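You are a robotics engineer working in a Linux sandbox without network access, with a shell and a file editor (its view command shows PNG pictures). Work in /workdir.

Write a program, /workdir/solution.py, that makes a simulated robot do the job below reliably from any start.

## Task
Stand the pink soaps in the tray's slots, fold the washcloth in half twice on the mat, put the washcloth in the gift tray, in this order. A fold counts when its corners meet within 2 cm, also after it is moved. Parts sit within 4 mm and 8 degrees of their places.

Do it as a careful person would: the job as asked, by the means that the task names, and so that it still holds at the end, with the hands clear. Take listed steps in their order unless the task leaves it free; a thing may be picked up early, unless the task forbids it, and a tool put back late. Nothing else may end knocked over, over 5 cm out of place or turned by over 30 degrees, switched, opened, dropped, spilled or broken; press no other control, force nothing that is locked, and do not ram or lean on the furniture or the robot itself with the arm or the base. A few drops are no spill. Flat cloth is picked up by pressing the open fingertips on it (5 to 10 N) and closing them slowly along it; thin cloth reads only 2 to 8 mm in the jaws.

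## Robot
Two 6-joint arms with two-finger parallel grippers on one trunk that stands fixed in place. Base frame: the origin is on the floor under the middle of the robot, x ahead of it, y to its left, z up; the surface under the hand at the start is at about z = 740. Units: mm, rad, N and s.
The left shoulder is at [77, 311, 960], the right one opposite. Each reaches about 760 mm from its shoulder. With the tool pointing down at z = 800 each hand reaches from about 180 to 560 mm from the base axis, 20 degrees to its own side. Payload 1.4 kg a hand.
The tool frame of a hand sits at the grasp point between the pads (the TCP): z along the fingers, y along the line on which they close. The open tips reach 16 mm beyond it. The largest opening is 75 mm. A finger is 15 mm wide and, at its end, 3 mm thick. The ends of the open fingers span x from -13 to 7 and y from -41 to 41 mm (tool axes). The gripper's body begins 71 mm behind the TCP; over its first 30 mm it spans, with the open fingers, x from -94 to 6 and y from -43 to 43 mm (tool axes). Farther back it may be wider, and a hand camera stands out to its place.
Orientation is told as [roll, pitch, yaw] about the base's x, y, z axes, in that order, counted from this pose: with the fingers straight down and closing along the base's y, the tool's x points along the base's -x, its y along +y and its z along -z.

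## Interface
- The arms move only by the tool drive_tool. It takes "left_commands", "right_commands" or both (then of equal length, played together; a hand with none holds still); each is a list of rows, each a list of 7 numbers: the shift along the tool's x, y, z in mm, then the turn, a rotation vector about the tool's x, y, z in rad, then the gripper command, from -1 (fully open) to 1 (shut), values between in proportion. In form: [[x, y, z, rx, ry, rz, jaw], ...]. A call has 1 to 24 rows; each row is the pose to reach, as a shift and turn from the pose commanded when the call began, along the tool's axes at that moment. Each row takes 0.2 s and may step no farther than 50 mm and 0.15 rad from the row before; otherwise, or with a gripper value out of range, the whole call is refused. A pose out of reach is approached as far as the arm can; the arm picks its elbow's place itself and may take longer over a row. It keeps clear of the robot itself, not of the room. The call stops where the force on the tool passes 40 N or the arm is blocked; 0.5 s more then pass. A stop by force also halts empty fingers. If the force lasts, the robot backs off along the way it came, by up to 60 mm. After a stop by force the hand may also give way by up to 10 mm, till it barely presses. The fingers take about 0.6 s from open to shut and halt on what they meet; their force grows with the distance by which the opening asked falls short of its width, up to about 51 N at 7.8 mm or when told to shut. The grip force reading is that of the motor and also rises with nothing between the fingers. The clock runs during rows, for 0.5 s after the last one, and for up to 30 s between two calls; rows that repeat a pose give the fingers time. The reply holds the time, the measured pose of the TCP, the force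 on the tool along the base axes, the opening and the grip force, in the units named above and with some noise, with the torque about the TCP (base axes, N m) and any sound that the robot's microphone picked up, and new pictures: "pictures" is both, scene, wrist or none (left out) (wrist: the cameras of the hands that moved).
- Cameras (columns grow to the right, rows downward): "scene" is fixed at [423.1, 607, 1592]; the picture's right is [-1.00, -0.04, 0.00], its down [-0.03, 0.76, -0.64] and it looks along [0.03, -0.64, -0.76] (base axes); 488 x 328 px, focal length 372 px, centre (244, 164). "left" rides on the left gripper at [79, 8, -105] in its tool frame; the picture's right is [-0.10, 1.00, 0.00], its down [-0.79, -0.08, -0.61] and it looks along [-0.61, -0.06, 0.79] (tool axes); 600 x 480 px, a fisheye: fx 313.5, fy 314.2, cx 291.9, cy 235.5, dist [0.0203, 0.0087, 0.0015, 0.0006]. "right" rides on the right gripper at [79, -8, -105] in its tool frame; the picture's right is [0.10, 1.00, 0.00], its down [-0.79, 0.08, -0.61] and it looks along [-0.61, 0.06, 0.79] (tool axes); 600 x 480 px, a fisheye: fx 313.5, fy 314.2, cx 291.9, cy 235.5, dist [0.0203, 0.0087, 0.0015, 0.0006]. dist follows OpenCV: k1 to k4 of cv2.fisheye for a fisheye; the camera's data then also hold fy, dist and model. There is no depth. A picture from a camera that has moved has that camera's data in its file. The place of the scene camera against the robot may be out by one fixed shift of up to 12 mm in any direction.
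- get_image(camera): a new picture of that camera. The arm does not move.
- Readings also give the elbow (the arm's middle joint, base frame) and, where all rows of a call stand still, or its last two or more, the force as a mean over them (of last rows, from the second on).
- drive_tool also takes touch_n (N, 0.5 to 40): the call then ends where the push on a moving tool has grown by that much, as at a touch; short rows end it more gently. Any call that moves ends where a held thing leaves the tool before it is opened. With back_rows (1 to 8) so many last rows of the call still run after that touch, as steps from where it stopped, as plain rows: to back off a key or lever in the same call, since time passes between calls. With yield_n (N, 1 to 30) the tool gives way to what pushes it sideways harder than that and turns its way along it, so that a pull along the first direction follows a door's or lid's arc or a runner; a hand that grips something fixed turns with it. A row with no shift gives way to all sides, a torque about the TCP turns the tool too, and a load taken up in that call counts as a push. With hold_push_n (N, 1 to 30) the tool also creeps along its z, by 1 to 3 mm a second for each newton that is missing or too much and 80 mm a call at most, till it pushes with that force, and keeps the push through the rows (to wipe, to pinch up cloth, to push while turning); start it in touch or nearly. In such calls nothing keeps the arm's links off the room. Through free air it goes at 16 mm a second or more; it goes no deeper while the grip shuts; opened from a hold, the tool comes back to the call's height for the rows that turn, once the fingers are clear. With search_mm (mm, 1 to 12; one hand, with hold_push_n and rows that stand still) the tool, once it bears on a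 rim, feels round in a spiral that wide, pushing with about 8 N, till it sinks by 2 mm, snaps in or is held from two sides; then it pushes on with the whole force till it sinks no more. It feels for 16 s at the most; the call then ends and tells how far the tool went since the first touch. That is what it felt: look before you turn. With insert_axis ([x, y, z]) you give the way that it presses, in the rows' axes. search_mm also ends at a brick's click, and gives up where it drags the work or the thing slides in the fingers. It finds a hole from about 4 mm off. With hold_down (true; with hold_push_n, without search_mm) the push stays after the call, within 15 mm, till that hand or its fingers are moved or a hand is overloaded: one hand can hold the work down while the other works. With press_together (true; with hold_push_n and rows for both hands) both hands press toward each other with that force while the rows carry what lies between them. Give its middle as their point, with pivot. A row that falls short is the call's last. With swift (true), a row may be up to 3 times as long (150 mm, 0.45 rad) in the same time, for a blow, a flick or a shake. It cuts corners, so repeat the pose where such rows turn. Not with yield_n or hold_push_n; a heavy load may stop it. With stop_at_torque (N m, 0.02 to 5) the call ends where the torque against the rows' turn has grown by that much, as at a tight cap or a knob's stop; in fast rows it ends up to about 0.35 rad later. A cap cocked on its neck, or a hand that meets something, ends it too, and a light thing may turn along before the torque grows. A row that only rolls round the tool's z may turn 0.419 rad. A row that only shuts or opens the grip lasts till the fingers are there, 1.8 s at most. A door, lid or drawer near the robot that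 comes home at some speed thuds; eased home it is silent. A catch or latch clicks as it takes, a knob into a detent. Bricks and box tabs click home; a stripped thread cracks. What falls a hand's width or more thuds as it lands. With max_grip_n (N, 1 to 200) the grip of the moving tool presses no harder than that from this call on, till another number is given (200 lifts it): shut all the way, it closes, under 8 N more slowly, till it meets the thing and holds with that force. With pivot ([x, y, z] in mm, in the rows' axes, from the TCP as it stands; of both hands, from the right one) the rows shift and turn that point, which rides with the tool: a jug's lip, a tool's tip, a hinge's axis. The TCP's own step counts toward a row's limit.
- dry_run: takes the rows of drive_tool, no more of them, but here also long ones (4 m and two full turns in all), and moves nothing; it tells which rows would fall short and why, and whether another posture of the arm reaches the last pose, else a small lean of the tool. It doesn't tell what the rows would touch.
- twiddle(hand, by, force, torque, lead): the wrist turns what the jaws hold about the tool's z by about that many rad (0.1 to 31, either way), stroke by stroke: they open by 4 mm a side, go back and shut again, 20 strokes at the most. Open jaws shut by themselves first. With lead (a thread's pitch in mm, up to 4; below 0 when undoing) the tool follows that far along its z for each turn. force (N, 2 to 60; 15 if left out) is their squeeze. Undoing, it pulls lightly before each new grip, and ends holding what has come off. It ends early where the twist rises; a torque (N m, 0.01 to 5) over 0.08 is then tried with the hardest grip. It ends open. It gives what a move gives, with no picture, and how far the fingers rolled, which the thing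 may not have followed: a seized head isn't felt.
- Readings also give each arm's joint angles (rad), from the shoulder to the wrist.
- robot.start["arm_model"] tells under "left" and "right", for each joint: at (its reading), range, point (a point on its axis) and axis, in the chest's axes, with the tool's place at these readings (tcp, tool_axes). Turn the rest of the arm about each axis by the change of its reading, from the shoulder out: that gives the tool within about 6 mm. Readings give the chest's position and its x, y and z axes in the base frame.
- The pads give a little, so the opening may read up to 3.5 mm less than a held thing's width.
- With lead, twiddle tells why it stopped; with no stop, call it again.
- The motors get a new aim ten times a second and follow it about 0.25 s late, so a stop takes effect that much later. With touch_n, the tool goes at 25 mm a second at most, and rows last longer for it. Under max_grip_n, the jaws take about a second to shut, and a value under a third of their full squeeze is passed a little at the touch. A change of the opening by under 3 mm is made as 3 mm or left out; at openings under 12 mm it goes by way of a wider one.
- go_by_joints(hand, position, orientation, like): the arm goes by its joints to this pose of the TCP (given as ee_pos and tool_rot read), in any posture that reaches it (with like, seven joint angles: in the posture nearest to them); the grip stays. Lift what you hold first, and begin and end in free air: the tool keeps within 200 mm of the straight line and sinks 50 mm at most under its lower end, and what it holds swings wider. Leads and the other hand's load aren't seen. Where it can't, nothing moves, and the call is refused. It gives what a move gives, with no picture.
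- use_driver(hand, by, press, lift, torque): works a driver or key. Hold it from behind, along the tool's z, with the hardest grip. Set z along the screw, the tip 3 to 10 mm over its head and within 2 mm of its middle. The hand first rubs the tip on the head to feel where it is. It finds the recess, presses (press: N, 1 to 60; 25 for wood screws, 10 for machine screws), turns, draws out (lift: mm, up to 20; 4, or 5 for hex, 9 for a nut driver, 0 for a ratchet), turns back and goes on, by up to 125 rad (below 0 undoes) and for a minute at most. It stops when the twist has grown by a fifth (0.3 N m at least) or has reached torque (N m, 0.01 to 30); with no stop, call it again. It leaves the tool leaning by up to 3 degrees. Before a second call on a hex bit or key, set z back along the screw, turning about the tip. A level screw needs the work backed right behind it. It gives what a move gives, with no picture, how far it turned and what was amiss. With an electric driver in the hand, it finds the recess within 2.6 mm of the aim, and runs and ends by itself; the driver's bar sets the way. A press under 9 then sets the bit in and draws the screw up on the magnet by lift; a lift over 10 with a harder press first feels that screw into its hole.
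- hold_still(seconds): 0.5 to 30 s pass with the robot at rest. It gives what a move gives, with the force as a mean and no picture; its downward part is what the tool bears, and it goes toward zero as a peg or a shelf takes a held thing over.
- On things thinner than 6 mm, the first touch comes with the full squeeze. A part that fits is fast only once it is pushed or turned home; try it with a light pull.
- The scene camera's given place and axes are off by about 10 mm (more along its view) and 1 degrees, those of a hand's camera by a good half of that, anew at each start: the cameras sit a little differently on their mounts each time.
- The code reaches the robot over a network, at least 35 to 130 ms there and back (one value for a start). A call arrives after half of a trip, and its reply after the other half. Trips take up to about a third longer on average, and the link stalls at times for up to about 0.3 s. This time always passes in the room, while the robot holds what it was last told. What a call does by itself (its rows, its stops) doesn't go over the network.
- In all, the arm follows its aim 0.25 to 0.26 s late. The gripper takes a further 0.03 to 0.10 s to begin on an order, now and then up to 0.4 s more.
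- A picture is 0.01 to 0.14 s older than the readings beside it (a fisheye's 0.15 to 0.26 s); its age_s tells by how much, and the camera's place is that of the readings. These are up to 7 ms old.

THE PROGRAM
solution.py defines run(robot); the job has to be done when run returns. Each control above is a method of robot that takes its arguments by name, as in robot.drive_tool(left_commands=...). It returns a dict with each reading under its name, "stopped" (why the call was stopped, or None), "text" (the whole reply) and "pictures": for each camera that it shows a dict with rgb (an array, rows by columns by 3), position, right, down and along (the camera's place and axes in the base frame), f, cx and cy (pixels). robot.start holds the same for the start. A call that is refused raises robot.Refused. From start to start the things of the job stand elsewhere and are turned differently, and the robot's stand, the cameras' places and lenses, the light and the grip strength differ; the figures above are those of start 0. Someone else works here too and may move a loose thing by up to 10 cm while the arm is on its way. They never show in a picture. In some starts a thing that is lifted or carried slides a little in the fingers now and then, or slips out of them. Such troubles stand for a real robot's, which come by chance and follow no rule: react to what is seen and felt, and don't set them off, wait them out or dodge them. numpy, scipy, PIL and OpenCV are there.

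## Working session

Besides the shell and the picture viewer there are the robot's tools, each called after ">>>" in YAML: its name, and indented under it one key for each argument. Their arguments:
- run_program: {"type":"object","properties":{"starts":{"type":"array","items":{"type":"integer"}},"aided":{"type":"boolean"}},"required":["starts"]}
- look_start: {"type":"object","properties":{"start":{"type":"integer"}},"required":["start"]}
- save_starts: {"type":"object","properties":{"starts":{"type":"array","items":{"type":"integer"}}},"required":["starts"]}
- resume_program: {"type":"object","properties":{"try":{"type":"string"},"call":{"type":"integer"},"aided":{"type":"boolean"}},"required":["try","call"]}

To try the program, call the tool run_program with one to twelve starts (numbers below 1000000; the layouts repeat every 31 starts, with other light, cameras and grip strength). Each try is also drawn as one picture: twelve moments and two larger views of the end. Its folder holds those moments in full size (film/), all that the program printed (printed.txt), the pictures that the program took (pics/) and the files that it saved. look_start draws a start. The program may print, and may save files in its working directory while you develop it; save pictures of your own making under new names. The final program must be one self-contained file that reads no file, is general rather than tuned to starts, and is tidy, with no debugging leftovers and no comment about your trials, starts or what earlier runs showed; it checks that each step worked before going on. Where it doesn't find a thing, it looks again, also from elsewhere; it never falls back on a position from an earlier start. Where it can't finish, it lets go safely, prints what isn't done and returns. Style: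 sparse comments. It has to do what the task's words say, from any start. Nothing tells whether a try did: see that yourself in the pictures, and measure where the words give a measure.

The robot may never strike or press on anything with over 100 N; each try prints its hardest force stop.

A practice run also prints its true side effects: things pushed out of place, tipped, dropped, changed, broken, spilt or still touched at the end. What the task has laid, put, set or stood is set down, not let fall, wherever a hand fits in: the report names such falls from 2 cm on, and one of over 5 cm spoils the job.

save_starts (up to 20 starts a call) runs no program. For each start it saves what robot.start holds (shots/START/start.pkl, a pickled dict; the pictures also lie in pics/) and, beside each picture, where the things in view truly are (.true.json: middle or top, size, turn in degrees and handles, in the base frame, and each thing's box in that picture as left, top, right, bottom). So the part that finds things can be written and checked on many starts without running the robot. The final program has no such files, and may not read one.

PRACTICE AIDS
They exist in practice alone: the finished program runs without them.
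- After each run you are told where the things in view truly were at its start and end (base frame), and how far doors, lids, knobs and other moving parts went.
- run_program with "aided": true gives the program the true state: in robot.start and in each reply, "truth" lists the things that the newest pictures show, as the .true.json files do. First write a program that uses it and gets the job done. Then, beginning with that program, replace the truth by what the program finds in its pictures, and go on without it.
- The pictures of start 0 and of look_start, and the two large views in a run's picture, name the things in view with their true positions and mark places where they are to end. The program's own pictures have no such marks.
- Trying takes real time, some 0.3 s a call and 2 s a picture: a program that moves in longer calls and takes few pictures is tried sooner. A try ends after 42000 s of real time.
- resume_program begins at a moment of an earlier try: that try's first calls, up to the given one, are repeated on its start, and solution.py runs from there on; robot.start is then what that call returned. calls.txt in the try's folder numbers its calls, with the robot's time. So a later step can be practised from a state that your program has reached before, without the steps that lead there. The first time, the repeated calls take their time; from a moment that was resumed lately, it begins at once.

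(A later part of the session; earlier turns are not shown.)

```bash
cd /workdir; cat src/g_cloth.py
```

```text
# ---------------------------------------------------------------- the cloth

class Washcloth:
    """Spreads the washcloth, folds it twice and lays it in the tray."""

    def __init__(self, rig, soaps):
        self.rig, self.soaps = rig, soaps
        self.random = np.random.default_rng(0)
        self.folds, self.frame, self.floor = 0, None, MAT_Z
        self.last_held, self.surprises, self.restarts = np.full((1, 2), np.inf), 0, 0

    def run(self):
        for _ in range(24):
            try:
                if self.advance():
                    return
                self.surprises = 0
            except Surprise as surprise:
                note('SURPRISE', surprise)  #dev
                self.surprises += 1
                self.rig.draw_back()
        raise Trouble("the washcloth could not be folded neatly")

    def advance(self):
        """Look at the cloth and do the next thing that it needs; True if it needs nothing more."""
        _T['frame'] = self.frame  #dev
        if self.floor == MAT_Z:
            self.soaps.check_tray()
        near = None if self.frame is None else self.frame[:2]
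        outline = self.look(near, (190, 150, 105)[self.folds], self.floor + 3 + self.folds * LAYER / 2)
        if self.folds == 2:
            frame, off = outline.folded_frame(self.frame, QUARTER, [0, 1])
            if np.abs(off).max() > 25 or self.surprises > 2 or self.tidy(frame) > self.allowed_spread():
                self.unfold(frame, QUARTER, outline)
            elif self.floor == MAT_Z:
                self.stow(frame, outline)
            else:
                return True
        elif self.folds == 1:
            frame, off = outline.folded_frame(self.frame, HALF, [0])
            aligned = np.abs(off).max() < 25 and self.surprises < 3 and self.align(moved(frame, across=(off[1] - off[3]) / 2))
            if aligned:
                self.fold_again(*aligned)
            else:
                self.unfold(frame, HALF, outline)
        else:
            flat = None if self.frame is None or self.surprises > 2 else outline.flat_frame(self.frame)
            if flat is None or not self.fold(flat, outline):
                self.spread(outline)
        return False

    def allowed_spread(self):
        return min(17.5 + 0.5 * self.restarts, 19.5)

    def spread(self, outline):
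        """Lay the cloth out by two corners; where no two promise well, draw it out by one."""
        corners = [(place, inward, doubt + (norm(self.last_held - place[:2]).min() < 70)) for place, inward, doubt in outline.corners()
                   if to_local(self.rig.mat, place)[0] > BENCH_FRONT + 4]
        pairs = sorted(((a[2] + b[2], [a, b]) for a, b in itertools.combinations(corners, 2) if 110 < norm(a[0] - b[0]) < 295), key=lambda pair: pair[0])
        plans, (frames, costs) = [], self.flat_places()
        for doubt, pair in pairs[:5]:
            if doubt < 5 and not any(cost < doubt for cost, _ in plans):
                plan = self.plan_spreading(pair, outline, frames, costs - costs[0])
                plans += [(doubt + 0.3 * plan[0], plan)] if plan else []
        if plans:
            plan = min(plans, key=lambda plan: plan[0])[1]
        else:
            plan = next(filter(None, (self.plan_dragging(CORNER_GRIP, corner, outline, frames[0, :2], 200) for corner in sorted(corners, key=lambda corner: corner[2]))), None)
        if plan is None:
            raise Surprise("the washcloth has no corner that a hand can take")
        note('SPREAD' if plans else 'DRAG', [r[0, :2] for r in plan[2].values()])  #dev
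        self.handle(CORNER_GRIP, plan[2], outline)
        self.frame, self.last_held = plan[1][:4], np.array([rows[-1, :2] for rows in plan[2].values()])

    def unfold(self, frame, half, outline):
        """Take the top layer of the folded cloth by its corner and draw it out on the mat."""
        if _T.get('no redo'): raise Trouble('would unfold')  #dev
        corner = spots(frame, 8 - half, self.floor + (2 * self.folds - 1) * LAYER - 4), frame[2] + frame[3] * np.pi / 4, 0
        plan = self.plan_dragging(TOP_GRIP, corner, outline, self.flat_places()[0][0, :2], 260)
        self.folds, self.restarts = 0, self.restarts + 1
        if plan is None:
            raise Surprise("the folded washcloth is out of reach")
        note('UNFOLD')  #dev
        self.handle(TOP_GRIP, plan[2], outline)
        self.frame, self.floor = plan[1][:4], MAT_Z

    def fold(self, flat, outline):
        """Fold the flat cloth along its middle; False if the hands can't get at it."""
        _T['frame'] = flat; note('FLAT', cloth_truth(self.rig))  #dev
        plan = self.plan_first_fold(flat)
        if plan:
            _T['frame'] = plan[1][4:8]; note('FOLD 1', plan[1][8], cloth_truth(self.rig))  #dev
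            self.handle(EDGE_GRIP, plan[2], outline)
            self.folds, self.frame = 1, moved(plan[1][:4], hand=plan[1][8])
        return bool(plan)

    def close_view(self, frame, corner, z, slant=0.0):
        """A view of a corner of the cloth from above, or slanting from the side that faces the frame's -x."""
        place, reach = spots(frame, corner, z), 48 if slant else 75
        around = spots(frame, corner + np.sign(corner) * [[18, 18], [15, -reach], [-reach, 15], [-45, -reach], [-reach, -45]], z)
        view = self.rig.look_from(self.nearer_arm(place), place, unit(at_height(-slant * direction(frame[2]), 1)), around)
        keep_views('corner', [view], frame, corner, z, true_corners(self.rig))  #dev
        return view

    def corners_at(self, frame, corner):
        """Where in a frame the layers' corners are: the top one, the bottom one and those that stand out the most."""
        z = self.floor + 1.5 * LAYER * self.folds
        view = self.close_view(frame, corner, z)
        found = [corner_layers(view, frame, corner, z)[0], *(edge_end(view, frame, corner, z - LAYER, k) for k in (0, 1))]
        found.insert(1, edge_end(self.close_view(frame, corner, self.floor + 2, 1.0 if self.floor == MAT_Z else 0.7), frame, corner, self.floor + 2, 0))
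        note('  seen', *[np.round(c, 1) for c in found], true_near(self.rig, frame, corner))  #dev
        return np.array(found)

    def layers(self, half):
        """Where in the frame of the once folded cloth the corners of its top layer are, and those of the bottom one."""
        z, tops, bottoms = MAT_Z + 1.5 * LAYER, [], []
        for corner in HALF * [[-1, 1], [-1, -1]]:
            view = self.close_view(half, corner, z)
            top, bottom = corner_layers(view, half, corner, z)
            side_ledge, end_ledge = (bottom - top) * np.sign(corner)
            if side_ledge < 2.5 and end_ledge > 5:
                bottom[0] = edge_end(view, half, corner, z - LAYER, 1)[0]
            elif side_ledge < 2.5:
                bottom[0] = edge_end(self.close_view(half, corner, MAT_Z + 2, 1.0), half, corner, MAT_Z + 2, 0)[0]
            note('  seen', top.round(1), bottom.round(1), 'ledges %.1f %.1f' % (side_ledge, end_ledge), true_near(self.rig, half, corner))  #dev
            tops.append(top)
            bottoms.append(bottom)
        tops, bottoms = np.array(tops), np.array(bottoms)
        bottoms[:, 1] = tops[:, 1] + (bottoms - tops)[:, 1].sum()
        return tops, bottoms

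    def align(self, half):
        """Stroke the top layer into the place that it needs for the second fold.

        Gives the cloth's frame and how much farther than usual its end has to be carried; None if it stays askew.
        """
        _T['frame'] = half; note('HALF', half, cloth_truth(self.rig))  #dev
        for strokes_left in range(4, -1, -1):
            top, bottom = self.layers(half)
            misses = bottom + [SIDE_LEDGE, -END_LEDGE] - top
            lengthwise, sidewise = misses[0, 1], misses[:, 0]
            if abs(lengthwise) < 3.5 and np.abs(sidewise).max() < 6 or np.abs(misses).max() > 32 or not strokes_left:
                break
            end = int(lengthwise < 0) if abs(lengthwise) > 3.5 else np.abs(sidewise).argmax()
            shift = np.array([min(sidewise[end], 0) if abs(lengthwise) > 3.5 else sidewise[end], lengthwise])
            places = np.linspace([-20, 92 - 184 * end], [-20, 0], 24)
            on_mat = np.abs(to_local(self.rig.mat, spots(half, places, MAT_Z))[:, :2]).max(1) < MAT_HALF - 35
            self.stroke(half, places[on_mat.argmax()], 1.15 * shift + 3 * unit(shift), MAT_Z + 2 * LAYER)
        if abs(lengthwise) > 7 or np.abs(sidewise).max() > 12:
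            return None
        edge = (top + bottom)[:, 0] / 2
        frame = moved(half, edge.mean() + HALF[0], bottom[0, 1] - HALF[1], (edge[1] - edge[0]) / (2 * CLOTH_HALF))
        return frame, np.clip(bottom[0, 1] - bottom[1, 1] - 2 * CLOTH_HALF + lengthwise, -10, 10)

    def fold_again(self, half, farther):
        plan = best_plan(self.rig, self.rig.arms, self.finishing_costs(half[None]).ravel(), lambda arm: [second_fold(arm, half, farther)], self.things())
        if plan is None:
            raise Surprise("the folded washcloth is out of reach")
        _T['frame'] = half; note('FOLD 2', half, farther, cloth_truth(self.rig))  #dev
        self.handle(END_GRIP, plan[2], None)
        self.folds, self.frame = 2, moved(half, across=-CLOTH_HALF / 2)

    def tidy(self, quarter):
        """Stroke the top layer of the twice folded cloth toward the corners under it; how far apart the corners are then."""
        _T['frame'] = quarter; note('QUARTER' if self.floor == MAT_Z else 'IN TRAY', quarter, cloth_truth(self.rig))  #dev
        for strokes_left in range(3, -1, -1):
            corners = self.corners_at(quarter, -QUARTER)
            apart = norm(corners - corners[:, None])
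            note('  spread %.1f' % apart.max())  #dev
            if apart.max() < 14 or apart[0].max() < apart[1:, 1:].max() + 2 or not strokes_left:
                return apart.max()
            shift = (corners[1:].min(0) + corners[1:].max(0)) / 2 - corners[0]
            self.stroke(quarter, corners[0] + 42 + shift / 2, shift + 2 * unit(shift), self.floor + 3.5 * LAYER)

    def stow(self, quarter, outline):
        self.soaps.inspect_tray()
        arm, (beds, askew) = self.rig.right, self.beds(quarter[3])
        costs = into_tray(arm, quarter, beds, self.bed_z()).cost() + askew
        plan = best_plan(self.rig, beds, costs, lambda bed: [into_tray(arm, quarter, bed, self.bed_z())], self.things())
        if plan is None:
            raise Surprise("the folded washcloth can't be brought to the tray")
        _T['frame'] = quarter; note('STOW', cloth_truth(self.rig))  #dev
        self.handle(STACK_GRIP, plan[2], outline)
        self.frame, self.floor = plan[1], self.bed_z()

    def things(self):
        tray = self.soaps.tray
        walls = [((x, 0), (3, TRAY_HALF[1])) for x in (-127, 59)] + [((0, y), (TRAY_HALF[0], 3)) for y in (-101, 101)] + [((93, 0), (37, TRAY_HALF[1]))]
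        boxes = [Box(compose(tray, (np.array([*middle, TRAY_HEIGHT / 2]), np.eye(3))), [*half, TRAY_HEIGHT / 2]) for middle, half in walls]
        return boxes + self.soaps.heaps[1:] + [Box(slot_pose(tray, i), SOAP_HALF) for i in self.soaps.filled]

    def nearer_arm(self, place):
        """The arm to look at a place with; the other one makes way."""
        arm = min(self.rig.arms, key=lambda arm: norm(place[:2] - arm_base(arm.side)[:2]) - 60 * (arm is self.rig.right))
        self.rig.park(self.rig.other(arm))
        return arm

    def look(self, near, radius, z):
        """The cloth's outline; it is sought within a radius of a place, then wherever it seems to be."""
        rig = self.rig
        for attempt in range(4):
            if near is None or attempt == 2:
                rig.park(*rig.arms)
                near = Outline([rig.scene_view()], rig.mat[0], z).centre
            views = rig.look(self.nearer_arm(near), at_height(near, z), 170 + radius, 3, radius)
            outline = Outline(views, near, z)
            keep_views('cloth', views, near, z, truth('washcloth'), rig.mat, self.soaps.tray)  #dev
            note('look', outline.centre, int(outline.area), outline.whole, np.array([c[2] for c in outline.corners()][:5]), cloth_truth(rig))  #dev
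            snap_outline(outline, views)  #dev
            if outline.whole:
                break
            near, radius = outline.centre, min(radius + 40, 220)
        return outline

    def places(self, half, elbow_room, reach, step=20):
        """Frames on and about the mat in which a rectangle has room; how cramped it is in each, and how far off the mat."""
        rig, span = self.rig, np.arange(-reach, reach + 1, step)
        x, y, turn = np.array(list(itertools.product(span, span, np.arange(24) * np.pi / 12))).T
        frames = np.c_[to_world(rig.mat, np.c_[x, y, 0 * x])[:, :2], turn + heading(rig.mat[1][:, 0]), np.ones(len(x))]
        x, y, _ = np.moveaxis(to_local(rig.mat, placed(frames, rim(half, 300, 0)[0])[..., :3]), -1, 0)
        off_mat = np.maximum(np.maximum(np.abs(x), np.abs(y)) - MAT_HALF, 0).max(-1)
        points = placed(frames, np.vstack([rim(half + elbow_room, 30, 0)[0], np.zeros(4)]), MAT_Z + 8)[..., :3]
        gaps = [thing.gap(points).min(-1) for thing in [tray_box(self.soaps.tray)] + self.soaps.heaps[1:]]
        room = np.min(gaps + [x.min(-1) - BENCH_FRONT + 5, y.min(-1) - BENCH_RIGHT], axis=0)
        return frames[room > 5], np.maximum(25 - room[room > 5], 0) / 12, off_mat[room > 5]

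    def flat_places(self):
        """The best frames to lay the cloth out in for the first fold, and their costs."""
        frames, cramped, off_mat = self.places(FLAT, np.array([15, 20]), 160)
        frames, costs = cheapest(1200, frames, cramped + off_mat / 50)
        frames, costs = np.vstack([frames, moved(frames, hand=-1)]), np.tile(costs, 2)
        return cheapest(300, frames, costs + joint_cost([first_fold(arm, frames, frames) for arm in self.rig.arms]))

    def plan_spreading(self, corners, outline, frames, costs):
        """Lay the cloth out by two corners in one of some frames."""
        def tasks(flat, order):
            pair = corners[::order]
            hand = np.sign(wrap(heading(outline.centre - pair[1][0][:2]) - heading(pair[0][0] - pair[1][0])))
            return [spreading(arm, corner, flat, hand) for arm, corner in zip(self.rig.arms, pair)]

        options, totals = [], []
        for order in (1, -1):
            edge = heading(order * (corners[0][0] - corners[1][0]))
            swing = np.abs(wrap(edge - frames[:, 2] - frames[:, 3] * np.pi / 2))
            options.append(np.c_[frames, np.full(len(frames), order)])
            totals.append(costs + joint_cost(tasks(frames, order)) + np.where(swing < 2, 0.2 * swing, np.inf))
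        return best_plan(self.rig, np.vstack(options), np.concatenate(totals), lambda o: tasks(o[:4], int(o[4])), self.things())

    def plan_dragging(self, grip, corner, outline, goal, lift):
        """Draw the cloth by one corner till it lies about a goal."""
        frames, cramped, _ = self.places(np.array([150, 90]), 15, 160)
        away = np.abs(wrap(frames[:, 2] - heading(corner[0][:2] - outline.centre)))
        frames, costs = cheapest(300, frames, cramped + norm(frames[:, :2] - goal) / 40 + 0.6 * away + self.random.uniform(0, 0.5, len(frames)))
        options = np.vstack([np.c_[frames, np.full(len(frames), i)] for i in (0, 1)])
        costs = np.concatenate([costs + dragging(arm, grip, corner, frames, lift).cost() for arm in self.rig.arms])
        return best_plan(self.rig, options, costs, lambda o: [dragging(self.rig.arms[int(o[4])], grip, corner, o[:4], lift)], self.things())

    def beds(self, hand):
        """The frames in which the folded cloth fits into the tray."""
        tray = self.soaps.tray
        centre = to_world(tray, [BED_X, 0, 0])[:2]
        askew = np.tile([0, -0.12, 0.12], 4)
        turns = heading(tray[1][:, 0]) + np.repeat(np.arange(4), 3) * np.pi / 2 + askew
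        return np.array([[*centre, turn, hand] for turn in turns]), 4 * np.abs(askew)

    def bed_z(self):
        return self.soaps.tray[0][2] + TRAY_FLOOR

    def finishing_costs(self, halves):
        """What it costs to make the second fold in these frames with each arm, and to put the cloth in the tray."""
        rig, costs = self.rig, np.zeros(len(halves))
        for hand in (-1, 1):
            some = halves[:, 3] == hand
            if some.any():
                beds, askew = self.beds(hand)
                quarters = moved(halves[some], across=-CLOTH_HALF / 2)
                task = into_tray(rig.right, quarters[:, None], beds, self.bed_z())
                costs[some] = (task.cost() + askew + 6 * STACK_GRIP.snag(rig.mat, task.start)).min(-1)
        tasks = [second_fold(arm, halves) for arm in rig.arms]
        return np.array([costs + task.cost() + 7 * END_GRIP.snag(rig.mat, task.start) for task in tasks])

    def plan_first_fold(self, middle):
        """The options are the frame to lay the cloth in, the one to take it in and the end to carry afterwards."""
        def tasks(half, flat):
            return [first_fold(arm, flat, half) for arm in self.rig.arms]

        frames, cramped, off_mat = self.places(HALF, np.array([10, 30]), 120, 13)
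        frames, costs = cheapest(1500, frames, cramped + (off_mat / 25) ** 1.5 + norm(frames[:, :2] - middle[:2]) / 300)
        finish = {hand: self.finishing_costs(moved(frames, hand=hand)).min(0) for hand in (1, -1)}
        options, totals = [], []
        for turn, hand in itertools.product((0, np.pi), (1, -1)):
            flat, halves = moved(middle, turn=turn, hand=hand * middle[3]), moved(frames, hand=hand)
            swing = np.abs(wrap(halves[:, 2] - flat[2]))
            cost = costs + joint_cost(tasks(halves, flat)) + np.where(swing < 1, 0.5 * swing, np.inf)
            for end in (1, -1):
                options.append(np.c_[halves, np.tile([*flat, end], (len(halves), 1))])
                totals.append(cost + finish[hand * end])
        return best_plan(self.rig, np.vstack(options), np.concatenate(totals), lambda o: tasks(o[:4], o[4:8]), self.things())

    def press(self, grip, routes, outline):
        """Press the open fingers on the cloth at the start of their routes; how far off the hands were aimed for that."""
        rig, arms = self.rig, list(routes)
        offsets = {arm: np.zeros(3) for arm in arms}

        def poses(height):
            return {arm: shifted(fingers_at(grip.opened(routes[arm][0], grip.opening)), offsets[arm] + height * UP) for arm in arms}

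        rig.park(*[arm for arm in rig.arms if arm not in routes])
        rig.swing({arm: arm.joints(pose) for arm, pose in poses(70).items()}, {arm: grip.opening for arm in arms})
        if outline and not all(outline.agrees_with(rig.view(arm)) for arm in arms):
            raise Surprise("the washcloth is no longer where it was")
        for attempt in range(3):
            rig.settle(poses(10 + LAYER * grip.layers), min(grip.tolerance, 3))
            rig.follow({arm: [pose] for arm, pose in poses(2).items()}, 12)
            rig.stay(arms, 2, pushes={arm: -grip.force * UP for arm in arms}, max_grip_n=200)
            slides = {arm: grip.slide(arm, routes[arm][0]) for arm in arms}
            note('pressed', *[np.r_[slides[arm][:2], arm.tip[2] - MAT_Z, arm.force[2]].round(1) for arm in arms])  #dev
            if attempt == 2 or max(map(norm, slides.values())) < grip.tolerance:
                break
            rig.follow({arm: [pose] for arm, pose in poses(8 + LAYER * grip.layers).items()}, 12, pushes={arm: np.zeros(3) for arm in arms})
            offsets = {arm: offsets[arm] - (0.9, 0.6)[attempt] * slides[arm] for arm in arms}
        return offsets

    def shut(self, grip, routes, offsets):
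        """Shut the pressed fingers. In a sweep the hands lean into it and go ahead of the jaws, so that the inner fingers stay put."""
        rig, arms = self.rig, list(routes)
        width = grip.opening
        for _ in range(4):
            widths = np.r_[width, np.arange(width, 12, -7.0), 0, 0]
            paths = {arm: [arm.joints(shifted(fingers_at(grip.opened(routes[arm][0], w)), offsets[arm]), arm.way[0]) for w in np.r_[width, widths[2:], 0]] for arm in arms}
            pushes = {arm: [-grip.force * at_height(grip.bracing * direction(grip.outward(routes[arm][0])), 1)] * len(widths) for arm in arms}
            if rig.play(paths, {arm: widths for arm in arms}, pushes):
                break
            note('  widths', *[arm.width for arm in arms])  #dev
            width = min(arm.width for arm in arms)
        note('shut', *[(arm.width, grip.slide(arm, routes[arm][0])[:2]) for arm in arms], cloth_truth(rig))  #dev
        jammed = [arm for arm in arms if arm.width > 8 + 4 * grip.layers]
        if jammed:
            rig.follow({arm: [shifted(arm.target, 6 * UP)] * 3 for arm in jammed}, 3, pushes={arm: np.zeros(3) for arm in jammed})
            note('JAMMED', *[arm.width for arm in arms])  #dev
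        if min(arm.width for arm in arms) < 1.8:
            self.let_go(grip, {arm: rows[:1] for arm, rows in routes.items()})
            raise Surprise("the fingers missed the washcloth")

    def stroke(self, frame, place, shift, z):
        """Draw the top layer along with the fingertips, by a shift through a place in a frame."""
        rig = self.rig
        closings = heading(shift) + np.arange(4) * np.pi / 4
        stops = np.array([placed(frame, [[*(place + share * shift), 0, closing] for share in (-0.5, 0.5)], z - 4) for closing in closings])
        tasks = [Task(arm, STROKE, own[:1], own[1:]) for arm in rig.arms for own in stops]
        costs = [task.cost() + norm(task.start[:2] - arm_base(task.arm.side)[:2]) / 500 for task in tasks]
        plan = best_plan(rig, tasks, costs, lambda task: [task], self.things())
        if plan is None:
            raise Surprise("the folded washcloth is out of reach")
        arm, routes = plan[1].arm, plan[2]
        self.press(STROKE, routes, None)
        along = unit(routes[arm][1, :3] - routes[arm][0, :3])
        goal = arm.tip + norm(shift) * along
        for gain in (1.0, 0.8, 0.6, 0.6):
            if (goal - arm.tip) @ along > 1.5:
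                rig.follow({arm: [shifted(arm.target, gain * at_height(goal - arm.tip, 0))]}, 6)
        note('stroked', place.round(), shift.round(), 'short', in_frame(frame, goal[:2]) - in_frame(frame, arm.tip[:2]), 'z', arm.tip[2] - MAT_Z, arm.force, cloth_truth(rig))  #dev
        rig.follow({arm: [shifted(arm.pose, 70 * UP)]}, 15, pushes={arm: np.zeros(3)})

    def lead(self, routes, step=20.0):
        """Follow the routes to their ends, whether or not the cloth keeps up."""
        rig = self.rig
        rig.stay(list(routes), 1, pushes={arm: np.zeros(3) for arm in routes})
        ahead = {arm: in_between(rows, 3)[1:] for arm, rows in routes.items()}
        for _ in range(4):
            if rig.follow({arm: zip(*fingers_at(rows)) for arm, rows in ahead.items()}, step):
                break
            reached = np.argmin(sum(norm(rows[:, :3] - arm.tip) for arm, rows in ahead.items()))
            ahead = {arm: rows[min(reached + 1, len(rows) - 1):] for arm, rows in ahead.items()}
        note('led', *[(arm.width, arm.tip - routes[arm][-1, :3]) for arm in routes], cloth_truth(rig))  #dev

    def let_go(self, grip, routes):
        """Open the fingers at the ends of their routes; an inner finger that stands on the cloth doesn't drag it."""
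        rig, arms = self.rig, list(routes)
        if grip is STACK_GRIP:
            widths = np.linspace(14, grip.release, 6)
            paths = {arm: [arm.joints(fingers_at(grip.opened(rows[-1], width)), arm.way[0]) for width in np.r_[widths, grip.release]] for arm, rows in routes.items()}
            rig.play(paths, {arm: np.r_[0, widths] for arm in arms})
        rig.stay(arms, 3, {arm: [grip.release] * 3 for arm in arms}, {arm: np.zeros(3) for arm in arms})
        rig.follow({arm: [shifted(arm.target, 70 * UP)] for arm in arms})

    def handle(self, grip, routes, outline):
        self.shut(grip, routes, self.press(grip, routes, outline))
        self.lead(routes)
        self.let_go(grip, routes)
```

```bash
cd /workdir; cat src/e_cloth_sight.py src/f_cloth_plan.py src/h_main.py
```

```text
# ---------------------------------------------------------------- seeing the cloth
# A frame of the cloth is [x, y, heading, hand]; hand is 1, or -1 where its y axis is mirrored.
# A stop of the fingers is [x, y, z, the heading along which they close].

CLOTH_HALF = 137.75
FLAT, HALF, QUARTER = CLOTH_HALF * np.array([[1, 1], [0.5, 1], [0.5, 0.5]])
LAYER = 6.0
HEM = 1.0


def direction(angle):
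    return np.stack([np.cos(angle), np.sin(angle)], -1)


def placed(frames, stops, z=MAT_Z):
    """Stops that are given in the cloth's frame, in the base frame; for one frame or many."""
    x, y, turn, hand = np.moveaxis(np.asarray(frames, float), -1, 0)[..., None]
    a, b, height, closing = np.asarray(stops, float).T
    c, s = np.cos(turn), np.sin(turn)
    return np.stack(np.broadcast_arrays(x + c * a - s * hand * b, y + s * a + c * hand * b, z + height, turn + hand * closing), -1)


def spots(frame, xy, z):
    """Points that are given in the cloth's frame, in the base frame."""
    xy = np.asarray(xy, float)
    return placed(frame, np.pad(xy.reshape(-1, 2), ((0, 0), (0, 2))), z)[:, :3].reshape(*xy.shape[:-1], 3)


def moved(frames, along=0.0, across=0.0, turn=0.0, hand=1):
    """Frames shifted along their own axes, turned and mirrored."""
    stop = placed(frames, [[along, across, 0, turn]])[..., 0, :]
    return np.stack([stop[..., 0], stop[..., 1], stop[..., 3], np.asarray(frames)[..., 3] * hand], -1)


def in_frame(frame, points):
    out = direction(frame[2])
    return (points - frame[:2]) @ np.array([out, frame[3] * out[::-1] * [-1, 1]]).T


def rim(half, step=8.0, inset=10.0):
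    """Stops round a rectangle, heading out of it; and for each the side that it is on."""
    stops = []
    for side in range(4):
        out, reach, span = direction(side * np.pi / 2), half[side % 2], half[1 - side % 2] - inset
        stops += [[*(reach * out + t * out[::-1] * [-1, 1]), 0, side * np.pi / 2] for t in np.linspace(-span, span, int(2 * span / step) + 1)]
    return np.array(stops), np.round(np.array(stops)[:, 3] / (np.pi / 2)).astype(int)


def edges_across(view, points):
    """For strips of points that run out of the cloth: the index at which its top layer ends, and at which all of it does."""
    seen = ndimage.minimum_filter1d(view.look_up(view.open, points).min(-1) > 0.9, 13)
    cloth = view.look_up(view.yellow(), points).mean(-1) > 0.5
    slope = ndimage.gaussian_filter1d(view.look_up(np.log(view.grey + 2), points).mean(-1), 2.0, order=1)
    sharp = np.abs(slope - ndimage.median_filter(slope, (1, 41))) * seen
    peaks = (sharp > max(0.007, 7 * np.median(sharp))) & (sharp == ndimage.maximum_filter1d(sharp, 9))
    found = np.full((len(points), 2), np.nan)
    for ends, rims, inside, visible in zip(found, peaks, cloth, seen):
        outer = np.argmax(~inside & visible) - 4
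        if outer > 20 and visible[outer - 20:outer].all():
            ends[:] = min([*np.nonzero(rims)[0], outer]), outer
    return found


def line_start(along, across):
    """Where the straight line begins that most of these points lie on."""
    known = np.isfinite(across)
    if known.mean() < 0.5:
        raise Surprise("a corner of the washcloth can't be made out")
    slopes = np.linspace(-0.25, 0.25, 51)[:, None]
    starts = across[known] - slopes * along[known]
    middles = np.median(starts, axis=1, keepdims=True)
    return middles[np.argmin(np.minimum(np.abs(starts - middles), 1.5).mean(1) + 2 * np.abs(slopes[:, 0])), 0]


def corner_layers(view, frame, corner, z):
    """From a view straight down on a corner of the cloth: where in the frame its top layer ends, and where all layers do."""
    out, across = np.sign(corner), np.arange(-48, 30, 0.25)
    top, outer = np.array(corner, float), np.array(corner, float)
    for first in (30, 9):
        along = first + np.arange(0, 40, 4.0)
        for k in (0, 1):
            inward = along[:, None, None] + np.arange(-4, 4.1, 0.5)
            strips = np.broadcast_arrays(corner[k] + out[k] * across[:, None], top[1 - k] - out[1 - k] * inward)[::1 - 2 * k]
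            ends = across[0] + 0.25 * edges_across(view, spots(frame, np.stack(strips, -1), z))
            top[k], outer[k] = (corner[k] + out[k] * (line_start(along, end) - HEM) for end in ends.T)
    return top, outer


def edge_end(view, frame, corner, z, k):
    """Follow the outline along the edge that faces the frame's axis k toward a corner: where does it first turn off?"""
    out, steps = np.sign(corner), np.arange(-45, 35, 0.25)
    strips = np.broadcast_arrays(steps, steps[:, None])[::1 - 2 * k]
    points = spots(frame, corner + out * np.stack(strips, -1), z)
    labels = ndimage.label(cv2.morphologyEx(np.uint8(view.look_up(view.yellow(), points) > 0.5), cv2.MORPH_OPEN, disc(3)))[0]
    cloth = (labels == labels[0, 0]) & (labels > 0)
    if not cloth.any() or cloth[-1].any() or cloth[:, -1].any():
        raise Surprise("a corner of the washcloth can't be made out")
    reach = np.where(cloth, steps, -99).max(1)
    score = ndimage.uniform_filter1d(reach, 5) + 0.7 * steps
    last = score[:np.argmax(np.maximum.accumulate(score) - score > 0.8) + 1].argmax()
    return corner + out * (np.array([reach[max(last - 8, 0)], steps[last] + 1])[::1 - 2 * k] - HEM)


class Outline:
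    """The cloth as seen from above in some views, at the height of its edges."""

    def __init__(self, views, near, z):
        self.grid, self.z = Grid(near, np.array([320, 320]), 1.25), z
        points = self.grid.points(z)
        seen = np.array([view.look_up(view.open, points) for view in views]) > 0.99
        share = np.where(seen, [view.look_up(view.yellow(), points) for view in views], 1).min(0) * seen.any(0)
        labels, count = ndimage.label(cv2.morphologyEx((share > 0.5).astype(np.uint8), cv2.MORPH_OPEN, disc(2)))
        if count == 0:
            raise Surprise("the washcloth was not found")
        self.mask = ndimage.binary_fill_holes(labels == np.bincount(labels.ravel())[1:].argmax() + 1)
        self.depth = ndimage.distance_transform_edt(self.mask) * self.grid.step
        self.area = self.mask.sum() * self.grid.step ** 2
        self.centre = self.grid.xy[self.mask].mean(0)
        contour = max(cv2.findContours(self.mask.astype(np.uint8), cv2.RETR_EXTERNAL, cv2.CHAIN_APPROX_NONE)[0], key=len)[:, 0, ::-1]
        self.whole = ndimage.minimum_filter(seen.any(0), 7, mode="constant")[tuple(contour.T)].mean() > 0.99
        contour = ndimage.gaussian_filter1d(self.grid.place(contour), 1.5, axis=0, mode="wrap")
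        length = np.r_[0, np.cumsum(norm(np.diff(contour, axis=0)))]
        self.contour = np.array([np.interp(np.arange(0, length[-1]), length, axis) for axis in contour.T]).T

    def beyond(self, stops, reach=30.0):
        """How far beyond each stop, along its heading, the cloth ends."""
        steps = np.arange(0.25 - reach, reach, 0.5)[:, None]
        return 0.5 * self.grid.read(self.mask, stops[:, None, :2] + steps * direction(stops[:, 3])[:, None]).sum(1) - reach

    def fit(self, frame, stops):
        """The frame in which the stops lie on the outline, and how far that is from each."""
        slopes = np.c_[direction(stops[:, 3]), stops[:, 0] * np.sin(stops[:, 3]) - stops[:, 1] * np.cos(stops[:, 3])]
        for scale in (20, 10, 5, 3, 2, 2):
            miss = self.beyond(placed(frame, stops))
            weights = 1 / np.sqrt(1 + (miss / scale) ** 2)
            frame = moved(frame, *np.linalg.lstsq(slopes * weights[:, None], miss * weights, rcond=1e-4)[0])
        return frame, self.beyond(placed(frame, stops))

    def extremes(self):
        """The four points of the outline that span the most."""
        hull = cv2.convexHull(self.contour[::3].astype(np.float32))[:, 0]
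        spans = hull - hull[:, None]
        areas = spans[:, :, None, 0] * spans[:, None, :, 1] - spans[:, :, None, 1] * spans[:, None, :, 0]
        i, j = np.unravel_index(np.ptp(areas, axis=2).argmax(), areas.shape[:2])
        return hull[[i, j, areas[i, j].argmax(), areas[i, j].argmin()]]

    def flat_frame(self, guess):
        """The frame of a cloth that lies about as guessed; None unless it is smooth all round."""
        frame, miss = self.fit(np.r_[self.centre, guess[2:]], rim(FLAT, 4, 14)[0])
        miss = ndimage.median_filter(miss, 7, mode="wrap")
        note('  flat?', frame, np.percentile(miss, [0, 4, 50, 96, 100]))  #dev
        return frame if miss.min() > -7 and miss.max() < 9 else None

    def folded_frame(self, guess, half, creases):
        """The frame of a folded cloth that lies about as guessed, laid along its creases; and how far each side is off."""
        stops, side = rim(half, 5, 22)
        frame = np.r_[self.centre, guess[2:]]
        for _ in range(2):
            frame = self.fit(frame, stops[np.isin(side, creases)])[0]
            miss = self.beyond(placed(frame, stops))
            off = np.array([np.median(miss[side == k]) for k in range(4)])
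        note('  folded?', frame, off, [np.percentile(miss[side == k], [5, 95]).round().tolist() for k in range(4)])  #dev
        return frame, off

    def corners(self):
        """What may be corners of the cloth: place, heading into the cloth and doubt, the likeliest first."""
        def chord(first, last):
            return np.roll(self.contour, -last, axis=0) - np.roll(self.contour, -first, axis=0)

        def between(a, b):
            return np.abs(wrap(heading(a) - heading(b)))

        ahead, behind = unit(chord(6, 26)), unit(chord(-6, -26))
        inward = unit(ahead + behind)
        bend = sum(between(chord(6 * s, 20 * s), chord(20 * s, 42 * s)) for s in (1, -1))
        blunt = np.abs(between(chord(0, 9), chord(0, -9)) - between(ahead, behind))
        doubt = 2 * np.abs(between(ahead, behind) - np.pi / 2) + 0.7 * bend + 1.5 * blunt
        doubt += np.minimum(norm(self.contour[:, None] - self.extremes()).min(1) / 30, 1)
        doubt[self.grid.read(self.depth, self.contour + 25 * inward) < 8] = np.inf
        best = np.nonzero((doubt == ndimage.minimum_filter1d(doubt, 61, mode="wrap")) & (doubt < 4.0))[0]
        return [(at_height(self.contour[i], MAT_Z), heading(inward[i]), doubt[i]) for i in best[np.argsort(doubt[best])]]

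    def agrees_with(self, view):
        """Whether a later view shows the cloth in the same place."""
        points = self.grid.points(self.z)
        there = (self.depth > 8) & view.sees(points)
        return there.sum() < 300 or view.look_up(np.maximum(view.yellow(), 1 - view.lit), points)[there].mean() > 0.93


# ---------------------------------------------------------------- planning the hands' ways with the cloth

LEANS = np.radians(np.arange(-20, 61, 10))
# Cloth is set down this far short of its place, so that being dragged there draws it smooth.
RUN_UP = 60.0
FIRST_FOLD_OFFSET = 3.0
SECOND_FOLD_LANDING = 92.0
# The inner layer creeps out in the second fold; set back by this much at the end that is carried, it does so at both ends alike.
END_LEDGE = 11.0
# A narrow ledge along the open side shows where the bottom layer ends.
SIDE_LEDGE = 2.0


class Grip:
    """A way of taking cloth. The fingers are set down `opening` apart within a `tolerance`, press with `force` and shut on `layers`.

    With a tilt, the outer finger stands lower, on the mat, and sweeps the cloth's end up to the inner one.
    The hand may take so many `turns` about the vertical, and `stiffness` is the cost of twisting what it holds.
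    The stops head from the inner finger to the outer one.
    """

    def __init__(self, opening, force, tilt, layers, tolerance, release=45, bracing=0.0, turns=2, stiffness=8.0):
        self.opening, self.force, self.tilt, self.layers, self.tolerance = opening, force, tilt, layers, tolerance
        self.release, self.bracing = release, bracing
        self.turn, self.lean = np.array(list(itertools.product(np.arange(turns) * 2 * np.pi / turns, LEANS))).T
        twist, askew = np.abs(wrap(self.turn - self.turn[:, None])), np.abs(wrap(self.turn, np.pi))[:, None]
        self.change = stiffness * (3 * twist ** 2 + (self.lean - self.lean[:, None]) ** 2) + 2 * askew ** 2
        self.change[(twist > 1.7) | (askew > 0.6)] = np.inf

    def postures(self, stops):
        """For each way of holding the hand, the stops as rows of x, y, z, yaw, lean and roll."""
        x, y, z, closing = np.moveaxis(stops, -1, 0)[..., None, :]
        turn, lean = self.turn[:, None], self.lean[:, None]
        return np.stack(np.broadcast_arrays(x, y, z, closing + turn - np.pi / 2, lean, -self.tilt * np.cos(turn)), -1)

    def opened(self, row, width):
        """The row from which the fingers, at that width, shut onto the given one."""
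        if not self.tilt:
            return row
        return row + np.r_[direction(self.outward(row)) * (max(width, 8) / 2 - 4), np.sin(self.tilt) * max(width, 8) / 2, 0, 0, 0]

    @staticmethod
    def outward(row):
        return row[3] - np.sign(row[5]) * np.pi / 2

    def slide(self, arm, row):
        """How far the fingers are, sideways, from where they would shut onto a row."""
        return at_height(arm.tip - to_world(fingers_at(self.opened(row, arm.width)), FINGERTIP), 0)

    def snag(self, mat, stops):
        """From 0 to 1, how likely the outer finger is to run into the mat's edge."""
        def inset(reach):
            points = stops[..., :3] + reach * np.concatenate([direction(stops[..., 3]), 0 * stops[..., :1]], -1)
            return MAT_HALF - np.abs(to_local(mat, points)[..., :2]).max(-1)

        return np.clip(np.minimum(18 - inset(self.opening - 4), 22 + inset(4)) / 15, 0, 1) ** 2


CORNER_GRIP = Grip(50, 7, 0.1, 1, 6, bracing=0.3, turns=12, stiffness=0.12)
EDGE_GRIP = Grip(45, 7, 0.0, 1, 1.0)
END_GRIP = Grip(62, 6, 0.14, 2, 8, release=40, bracing=0.45)
STACK_GRIP = Grip(75, 9, 0.2, 4, 8, release=62)
STROKE = Grip(30, 3, 0.0, 2, 20)
TOP_GRIP = Grip(34, 3.5, 0.0, 1, 20, turns=12, stiffness=0.12)


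def fingers_at(rows):
    """The tool's poses with the lowest edge of the shut fingertips at these rows."""
    R = rot_z(rows[..., 3]) @ rot_x(rows[..., 5]) @ rot_y(-rows[..., 4]) @ TOOL_DOWN
    return rows[..., :3] - turned(R, FINGERTIP) + 7.5 * np.abs(R[..., 2:, 0]) * UP, R


def raised(row, by):
    return row + np.r_[by * UP, 0, 0, 0]


def in_between(rows, count=4):
    marks = np.linspace(0, len(rows) - 1, count * (len(rows) - 1) + 1)
    return np.array([np.interp(marks, np.arange(len(rows)), column) for column in rows.T]).T


class Task:
    """What one hand is to do: take the cloth and lift it through some stops, then lead it through others."""

    def __init__(self, arm, grip, take, lead):
        self.arm, self.grip, self.start = arm, grip, take[..., 0, :]
        self.take, self.lead = grip.postures(take), grip.postures(lead)
        self.take_costs, self.lead_costs = self.strain(self.take), self.strain(self.lead)

    def strain(self, rows):
        margin = self.arm.margin(fingers_at(rows)).min(-1)
        return np.where(margin > 0.06, 0.5 * self.grip.lean ** 2 + 4 * np.maximum(0.35 - margin, 0), np.inf)

    def cost(self):
        return ((self.take_costs[..., :, None] + self.grip.change).min(-2) + self.lead_costs).min(-1)

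    def routes(self, rig, things, count):
        """The easiest routes that are in reach and clear of things: cost, rows and joint angles."""
        arm, grip, found = self.arm, self.grip, []
        costs = self.take_costs[:, None] + grip.change + self.lead_costs
        for _ in range(12 * count):
            take, lead = np.unravel_index(costs.argmin(), costs.shape)
            if len(found) == count or costs[take, lead] > 6:
                break
            rows = np.vstack([self.take[take], self.lead[lead]])
            bearing = np.unwrap(heading(rows[:, :2] - arm_base(arm.side)[:2]))
            rows[:, 3] = bearing + wrap(rows[:, 3] - bearing)
            start = grip.opened(rows[0], grip.opening)
            q = arm.joints(fingers_at(np.vstack([raised(start, 70), start, in_between(rows), raised(rows[-1], 70)])))
            fine = joint_margin(q) > 0.03
            if fine.all():
                centres, radii = arm.body(q, grip.opening)
                fine = rig.room((centres + np.where(radii > 0, 0, 18)[:, None] * UP, radii), things) > 4
                fine &= rig.room((centres, radii), things, floor=0) > 4
            if fine.all():
                found.append((costs[take, lead], rows, q))
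                costs[np.ix_(grip.turn == grip.turn[take], grip.turn == grip.turn[lead])] += 0.3
            if not fine[:2].all():
                costs[take] = np.inf
            if not fine[-4:].all():
                costs[:, lead] = np.inf
            costs[take, lead] = np.inf
        return found


def joint_cost(tasks):
    """The cost of two hands' tasks, with what it costs where one hand is in the other arm's way."""
    cost = sum(task.cost() for task in tasks)
    for mine, other in (tasks, tasks[::-1]):
        base = arm_base(other.arm.side)[:2]
        for rows in ("take", "lead"):
            hand, reach = (getattr(task, rows)[..., 0, :, :2] - base for task in (mine, other))
            along = np.clip((hand * reach).sum(-1) / (reach * reach).sum(-1), 0, 1)
            cost = cost + np.maximum(190 - norm(hand - along[..., None] * reach).min(-1), 0) / 40
    return cost


def plan_tasks(rig, tasks, things):
    """The easiest routes for one hand or for two at once: their cost and each arm's rows; None if there are none."""
    choices = [task.routes(rig, things, 1 if len(tasks) == 1 else 8) for task in tasks]
    for choice in sorted(itertools.product(*choices), key=lambda routes: sum(route[0] for route in routes)):
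        joints = {task.arm: route[2] for task, route in zip(tasks, choice)}
        if rig.gap({**{arm: rig.rest_joints(arm) for arm in rig.arms}, **joints}).min() > 30:
            return sum(route[0] for route in choice), {task.arm: route[1] for task, route in zip(tasks, choice)}
    return None


def cheapest(count, options, costs):
    order = np.argsort(costs)[:count]
    return options[order], costs[order]


def best_plan(rig, options, costs, tasks_for, things, tries=25):
    """Of the cheapest options, the first that the hands can carry out: its cost, itself and their rows; None if none."""
    for index in np.argsort(costs)[:tries]:
        plan = plan_tasks(rig, tasks_for(options[index]), things) if np.isfinite(costs[index]) else None
        if plan:
            note('  plan', getattr(options[index], 'name', options[index]), 'cost', costs[index], plan[0], [(a.name, np.degrees(r[[0, -1], 3:5]).round().tolist()) for a, r in plan[1].items()])  #dev
            return costs[index], options[index], plan[1]
    return None


def corner_stops(corner, lift):
    place, inward, _ = corner
    return placed([*place[:2], inward, 1], [[30, 0, 0, np.pi], [30, 0, lift, np.pi]], place[2])


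def spreading(arm, corner, flat, hand):
    """A corner's way while the cloth is hung up by two and laid out along the frame's x axis.

    The cloth turns over unless the frame is of the given hand.
    """
    way = [(-RUN_UP - 140, 116, 275), (-RUN_UP - 115, 116, 225), (-RUN_UP - 35, 116, 150), (20, 118, 75), (115, 122, 28), (115, 122, 12)]
    lead = placed(flat, [(x, arm.side * y, z, arm.side * np.pi / 4) for x, y, z in way])
    lead[..., 3] += np.pi * (np.asarray(flat)[..., 3:] != hand)
    return Task(arm, CORNER_GRIP, corner_stops(corner, 110), lead)


def dragging(arm, grip, corner, frame, lift):
    """The way of a part of the cloth by which one hand draws the rest along the frame's x axis."""
    way = [(130 - lift, lift), (140 - 0.5 * lift, 0.5 * lift), (150, 14)]
    return Task(arm, grip, corner_stops(corner, min(lift, 110)), placed(frame, [(x, 0, z, 0) for x, z in way]))


def first_fold(arm, flat, half):
    """Lifted by the ends of its middle line, the cloth hangs doubled; it is laid along the frame's x axis."""
    x, y = -FIRST_FOLD_OFFSET, arm.side * (CLOTH_HALF - 18)
    take = placed(flat, [(x, y, 0, 0), (x, y, 150, 0)])
    way = [(-125, 150), (-110, 122), (-55, 85), (5, 46), (54, 12)]
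    return Task(arm, EDGE_GRIP, take, placed(half, [(along, y, z, 0) for along, z in way]))


def second_fold(arm, half, farther=0.0):
    """The end on the frame's y axis is carried over in an arc onto the other."""
    arc = [(4 + 86 * np.cos(t), 86 * np.sin(t)) for t in np.radians([25, 55, 90, 125, 150])]
    stops = placed(half, [(-8, y, z, np.pi / 2) for y, z in [(CLOTH_HALF - 44, 0)] + arc + [(-SECOND_FOLD_LANDING - farther, 26)]])
    return Task(arm, END_GRIP, stops[..., :2, :], stops[..., 2:, :])


def into_tray(arm, quarter, bed, z):
    """The stack hangs from the end with its corners, which is on the frame's -y side, and is laid into the tray."""
    take = placed(quarter, [(-13, y, height, -np.pi / 2) for y, height in ((-12, 0), (-6, 50), (14, 150))])
    lead = placed(bed, [(-5, y, height, -np.pi / 2) for y, height in ((55, 147), (45, 100), (15, 60), (-20, 25), (-20, 8))], z)
    return Task(arm, STACK_GRIP, take, lead)



# ---------------------------------------------------------------- the job

def run(robot):
    rig = Rig(robot)
    soaps = Soaps(rig)
    cloth = Washcloth(rig, soaps)
    try:
        Survey(rig).run()
        soaps.run()
        note('SOAPS DONE')  #dev
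        cloth.run()
        note('CLOTH DONE', cloth_truth(rig))  #dev
        print("Done.")
    except (Trouble, robot.Refused) as trouble:
        note('TROUBLE', trouble)  #dev
        steps = ["standing the soaps in the slots", "folding the washcloth", "laying it in the tray"]
        print("Not done: %s (%s)." % (", ".join(steps[len(soaps.filled) == len(SLOT_YS):]), trouble))
    for step in (soaps.give_up, rig.draw_back, lambda: rig.park(*rig.arms)):
        with contextlib.suppress(Trouble, robot.Refused):
            step()
```

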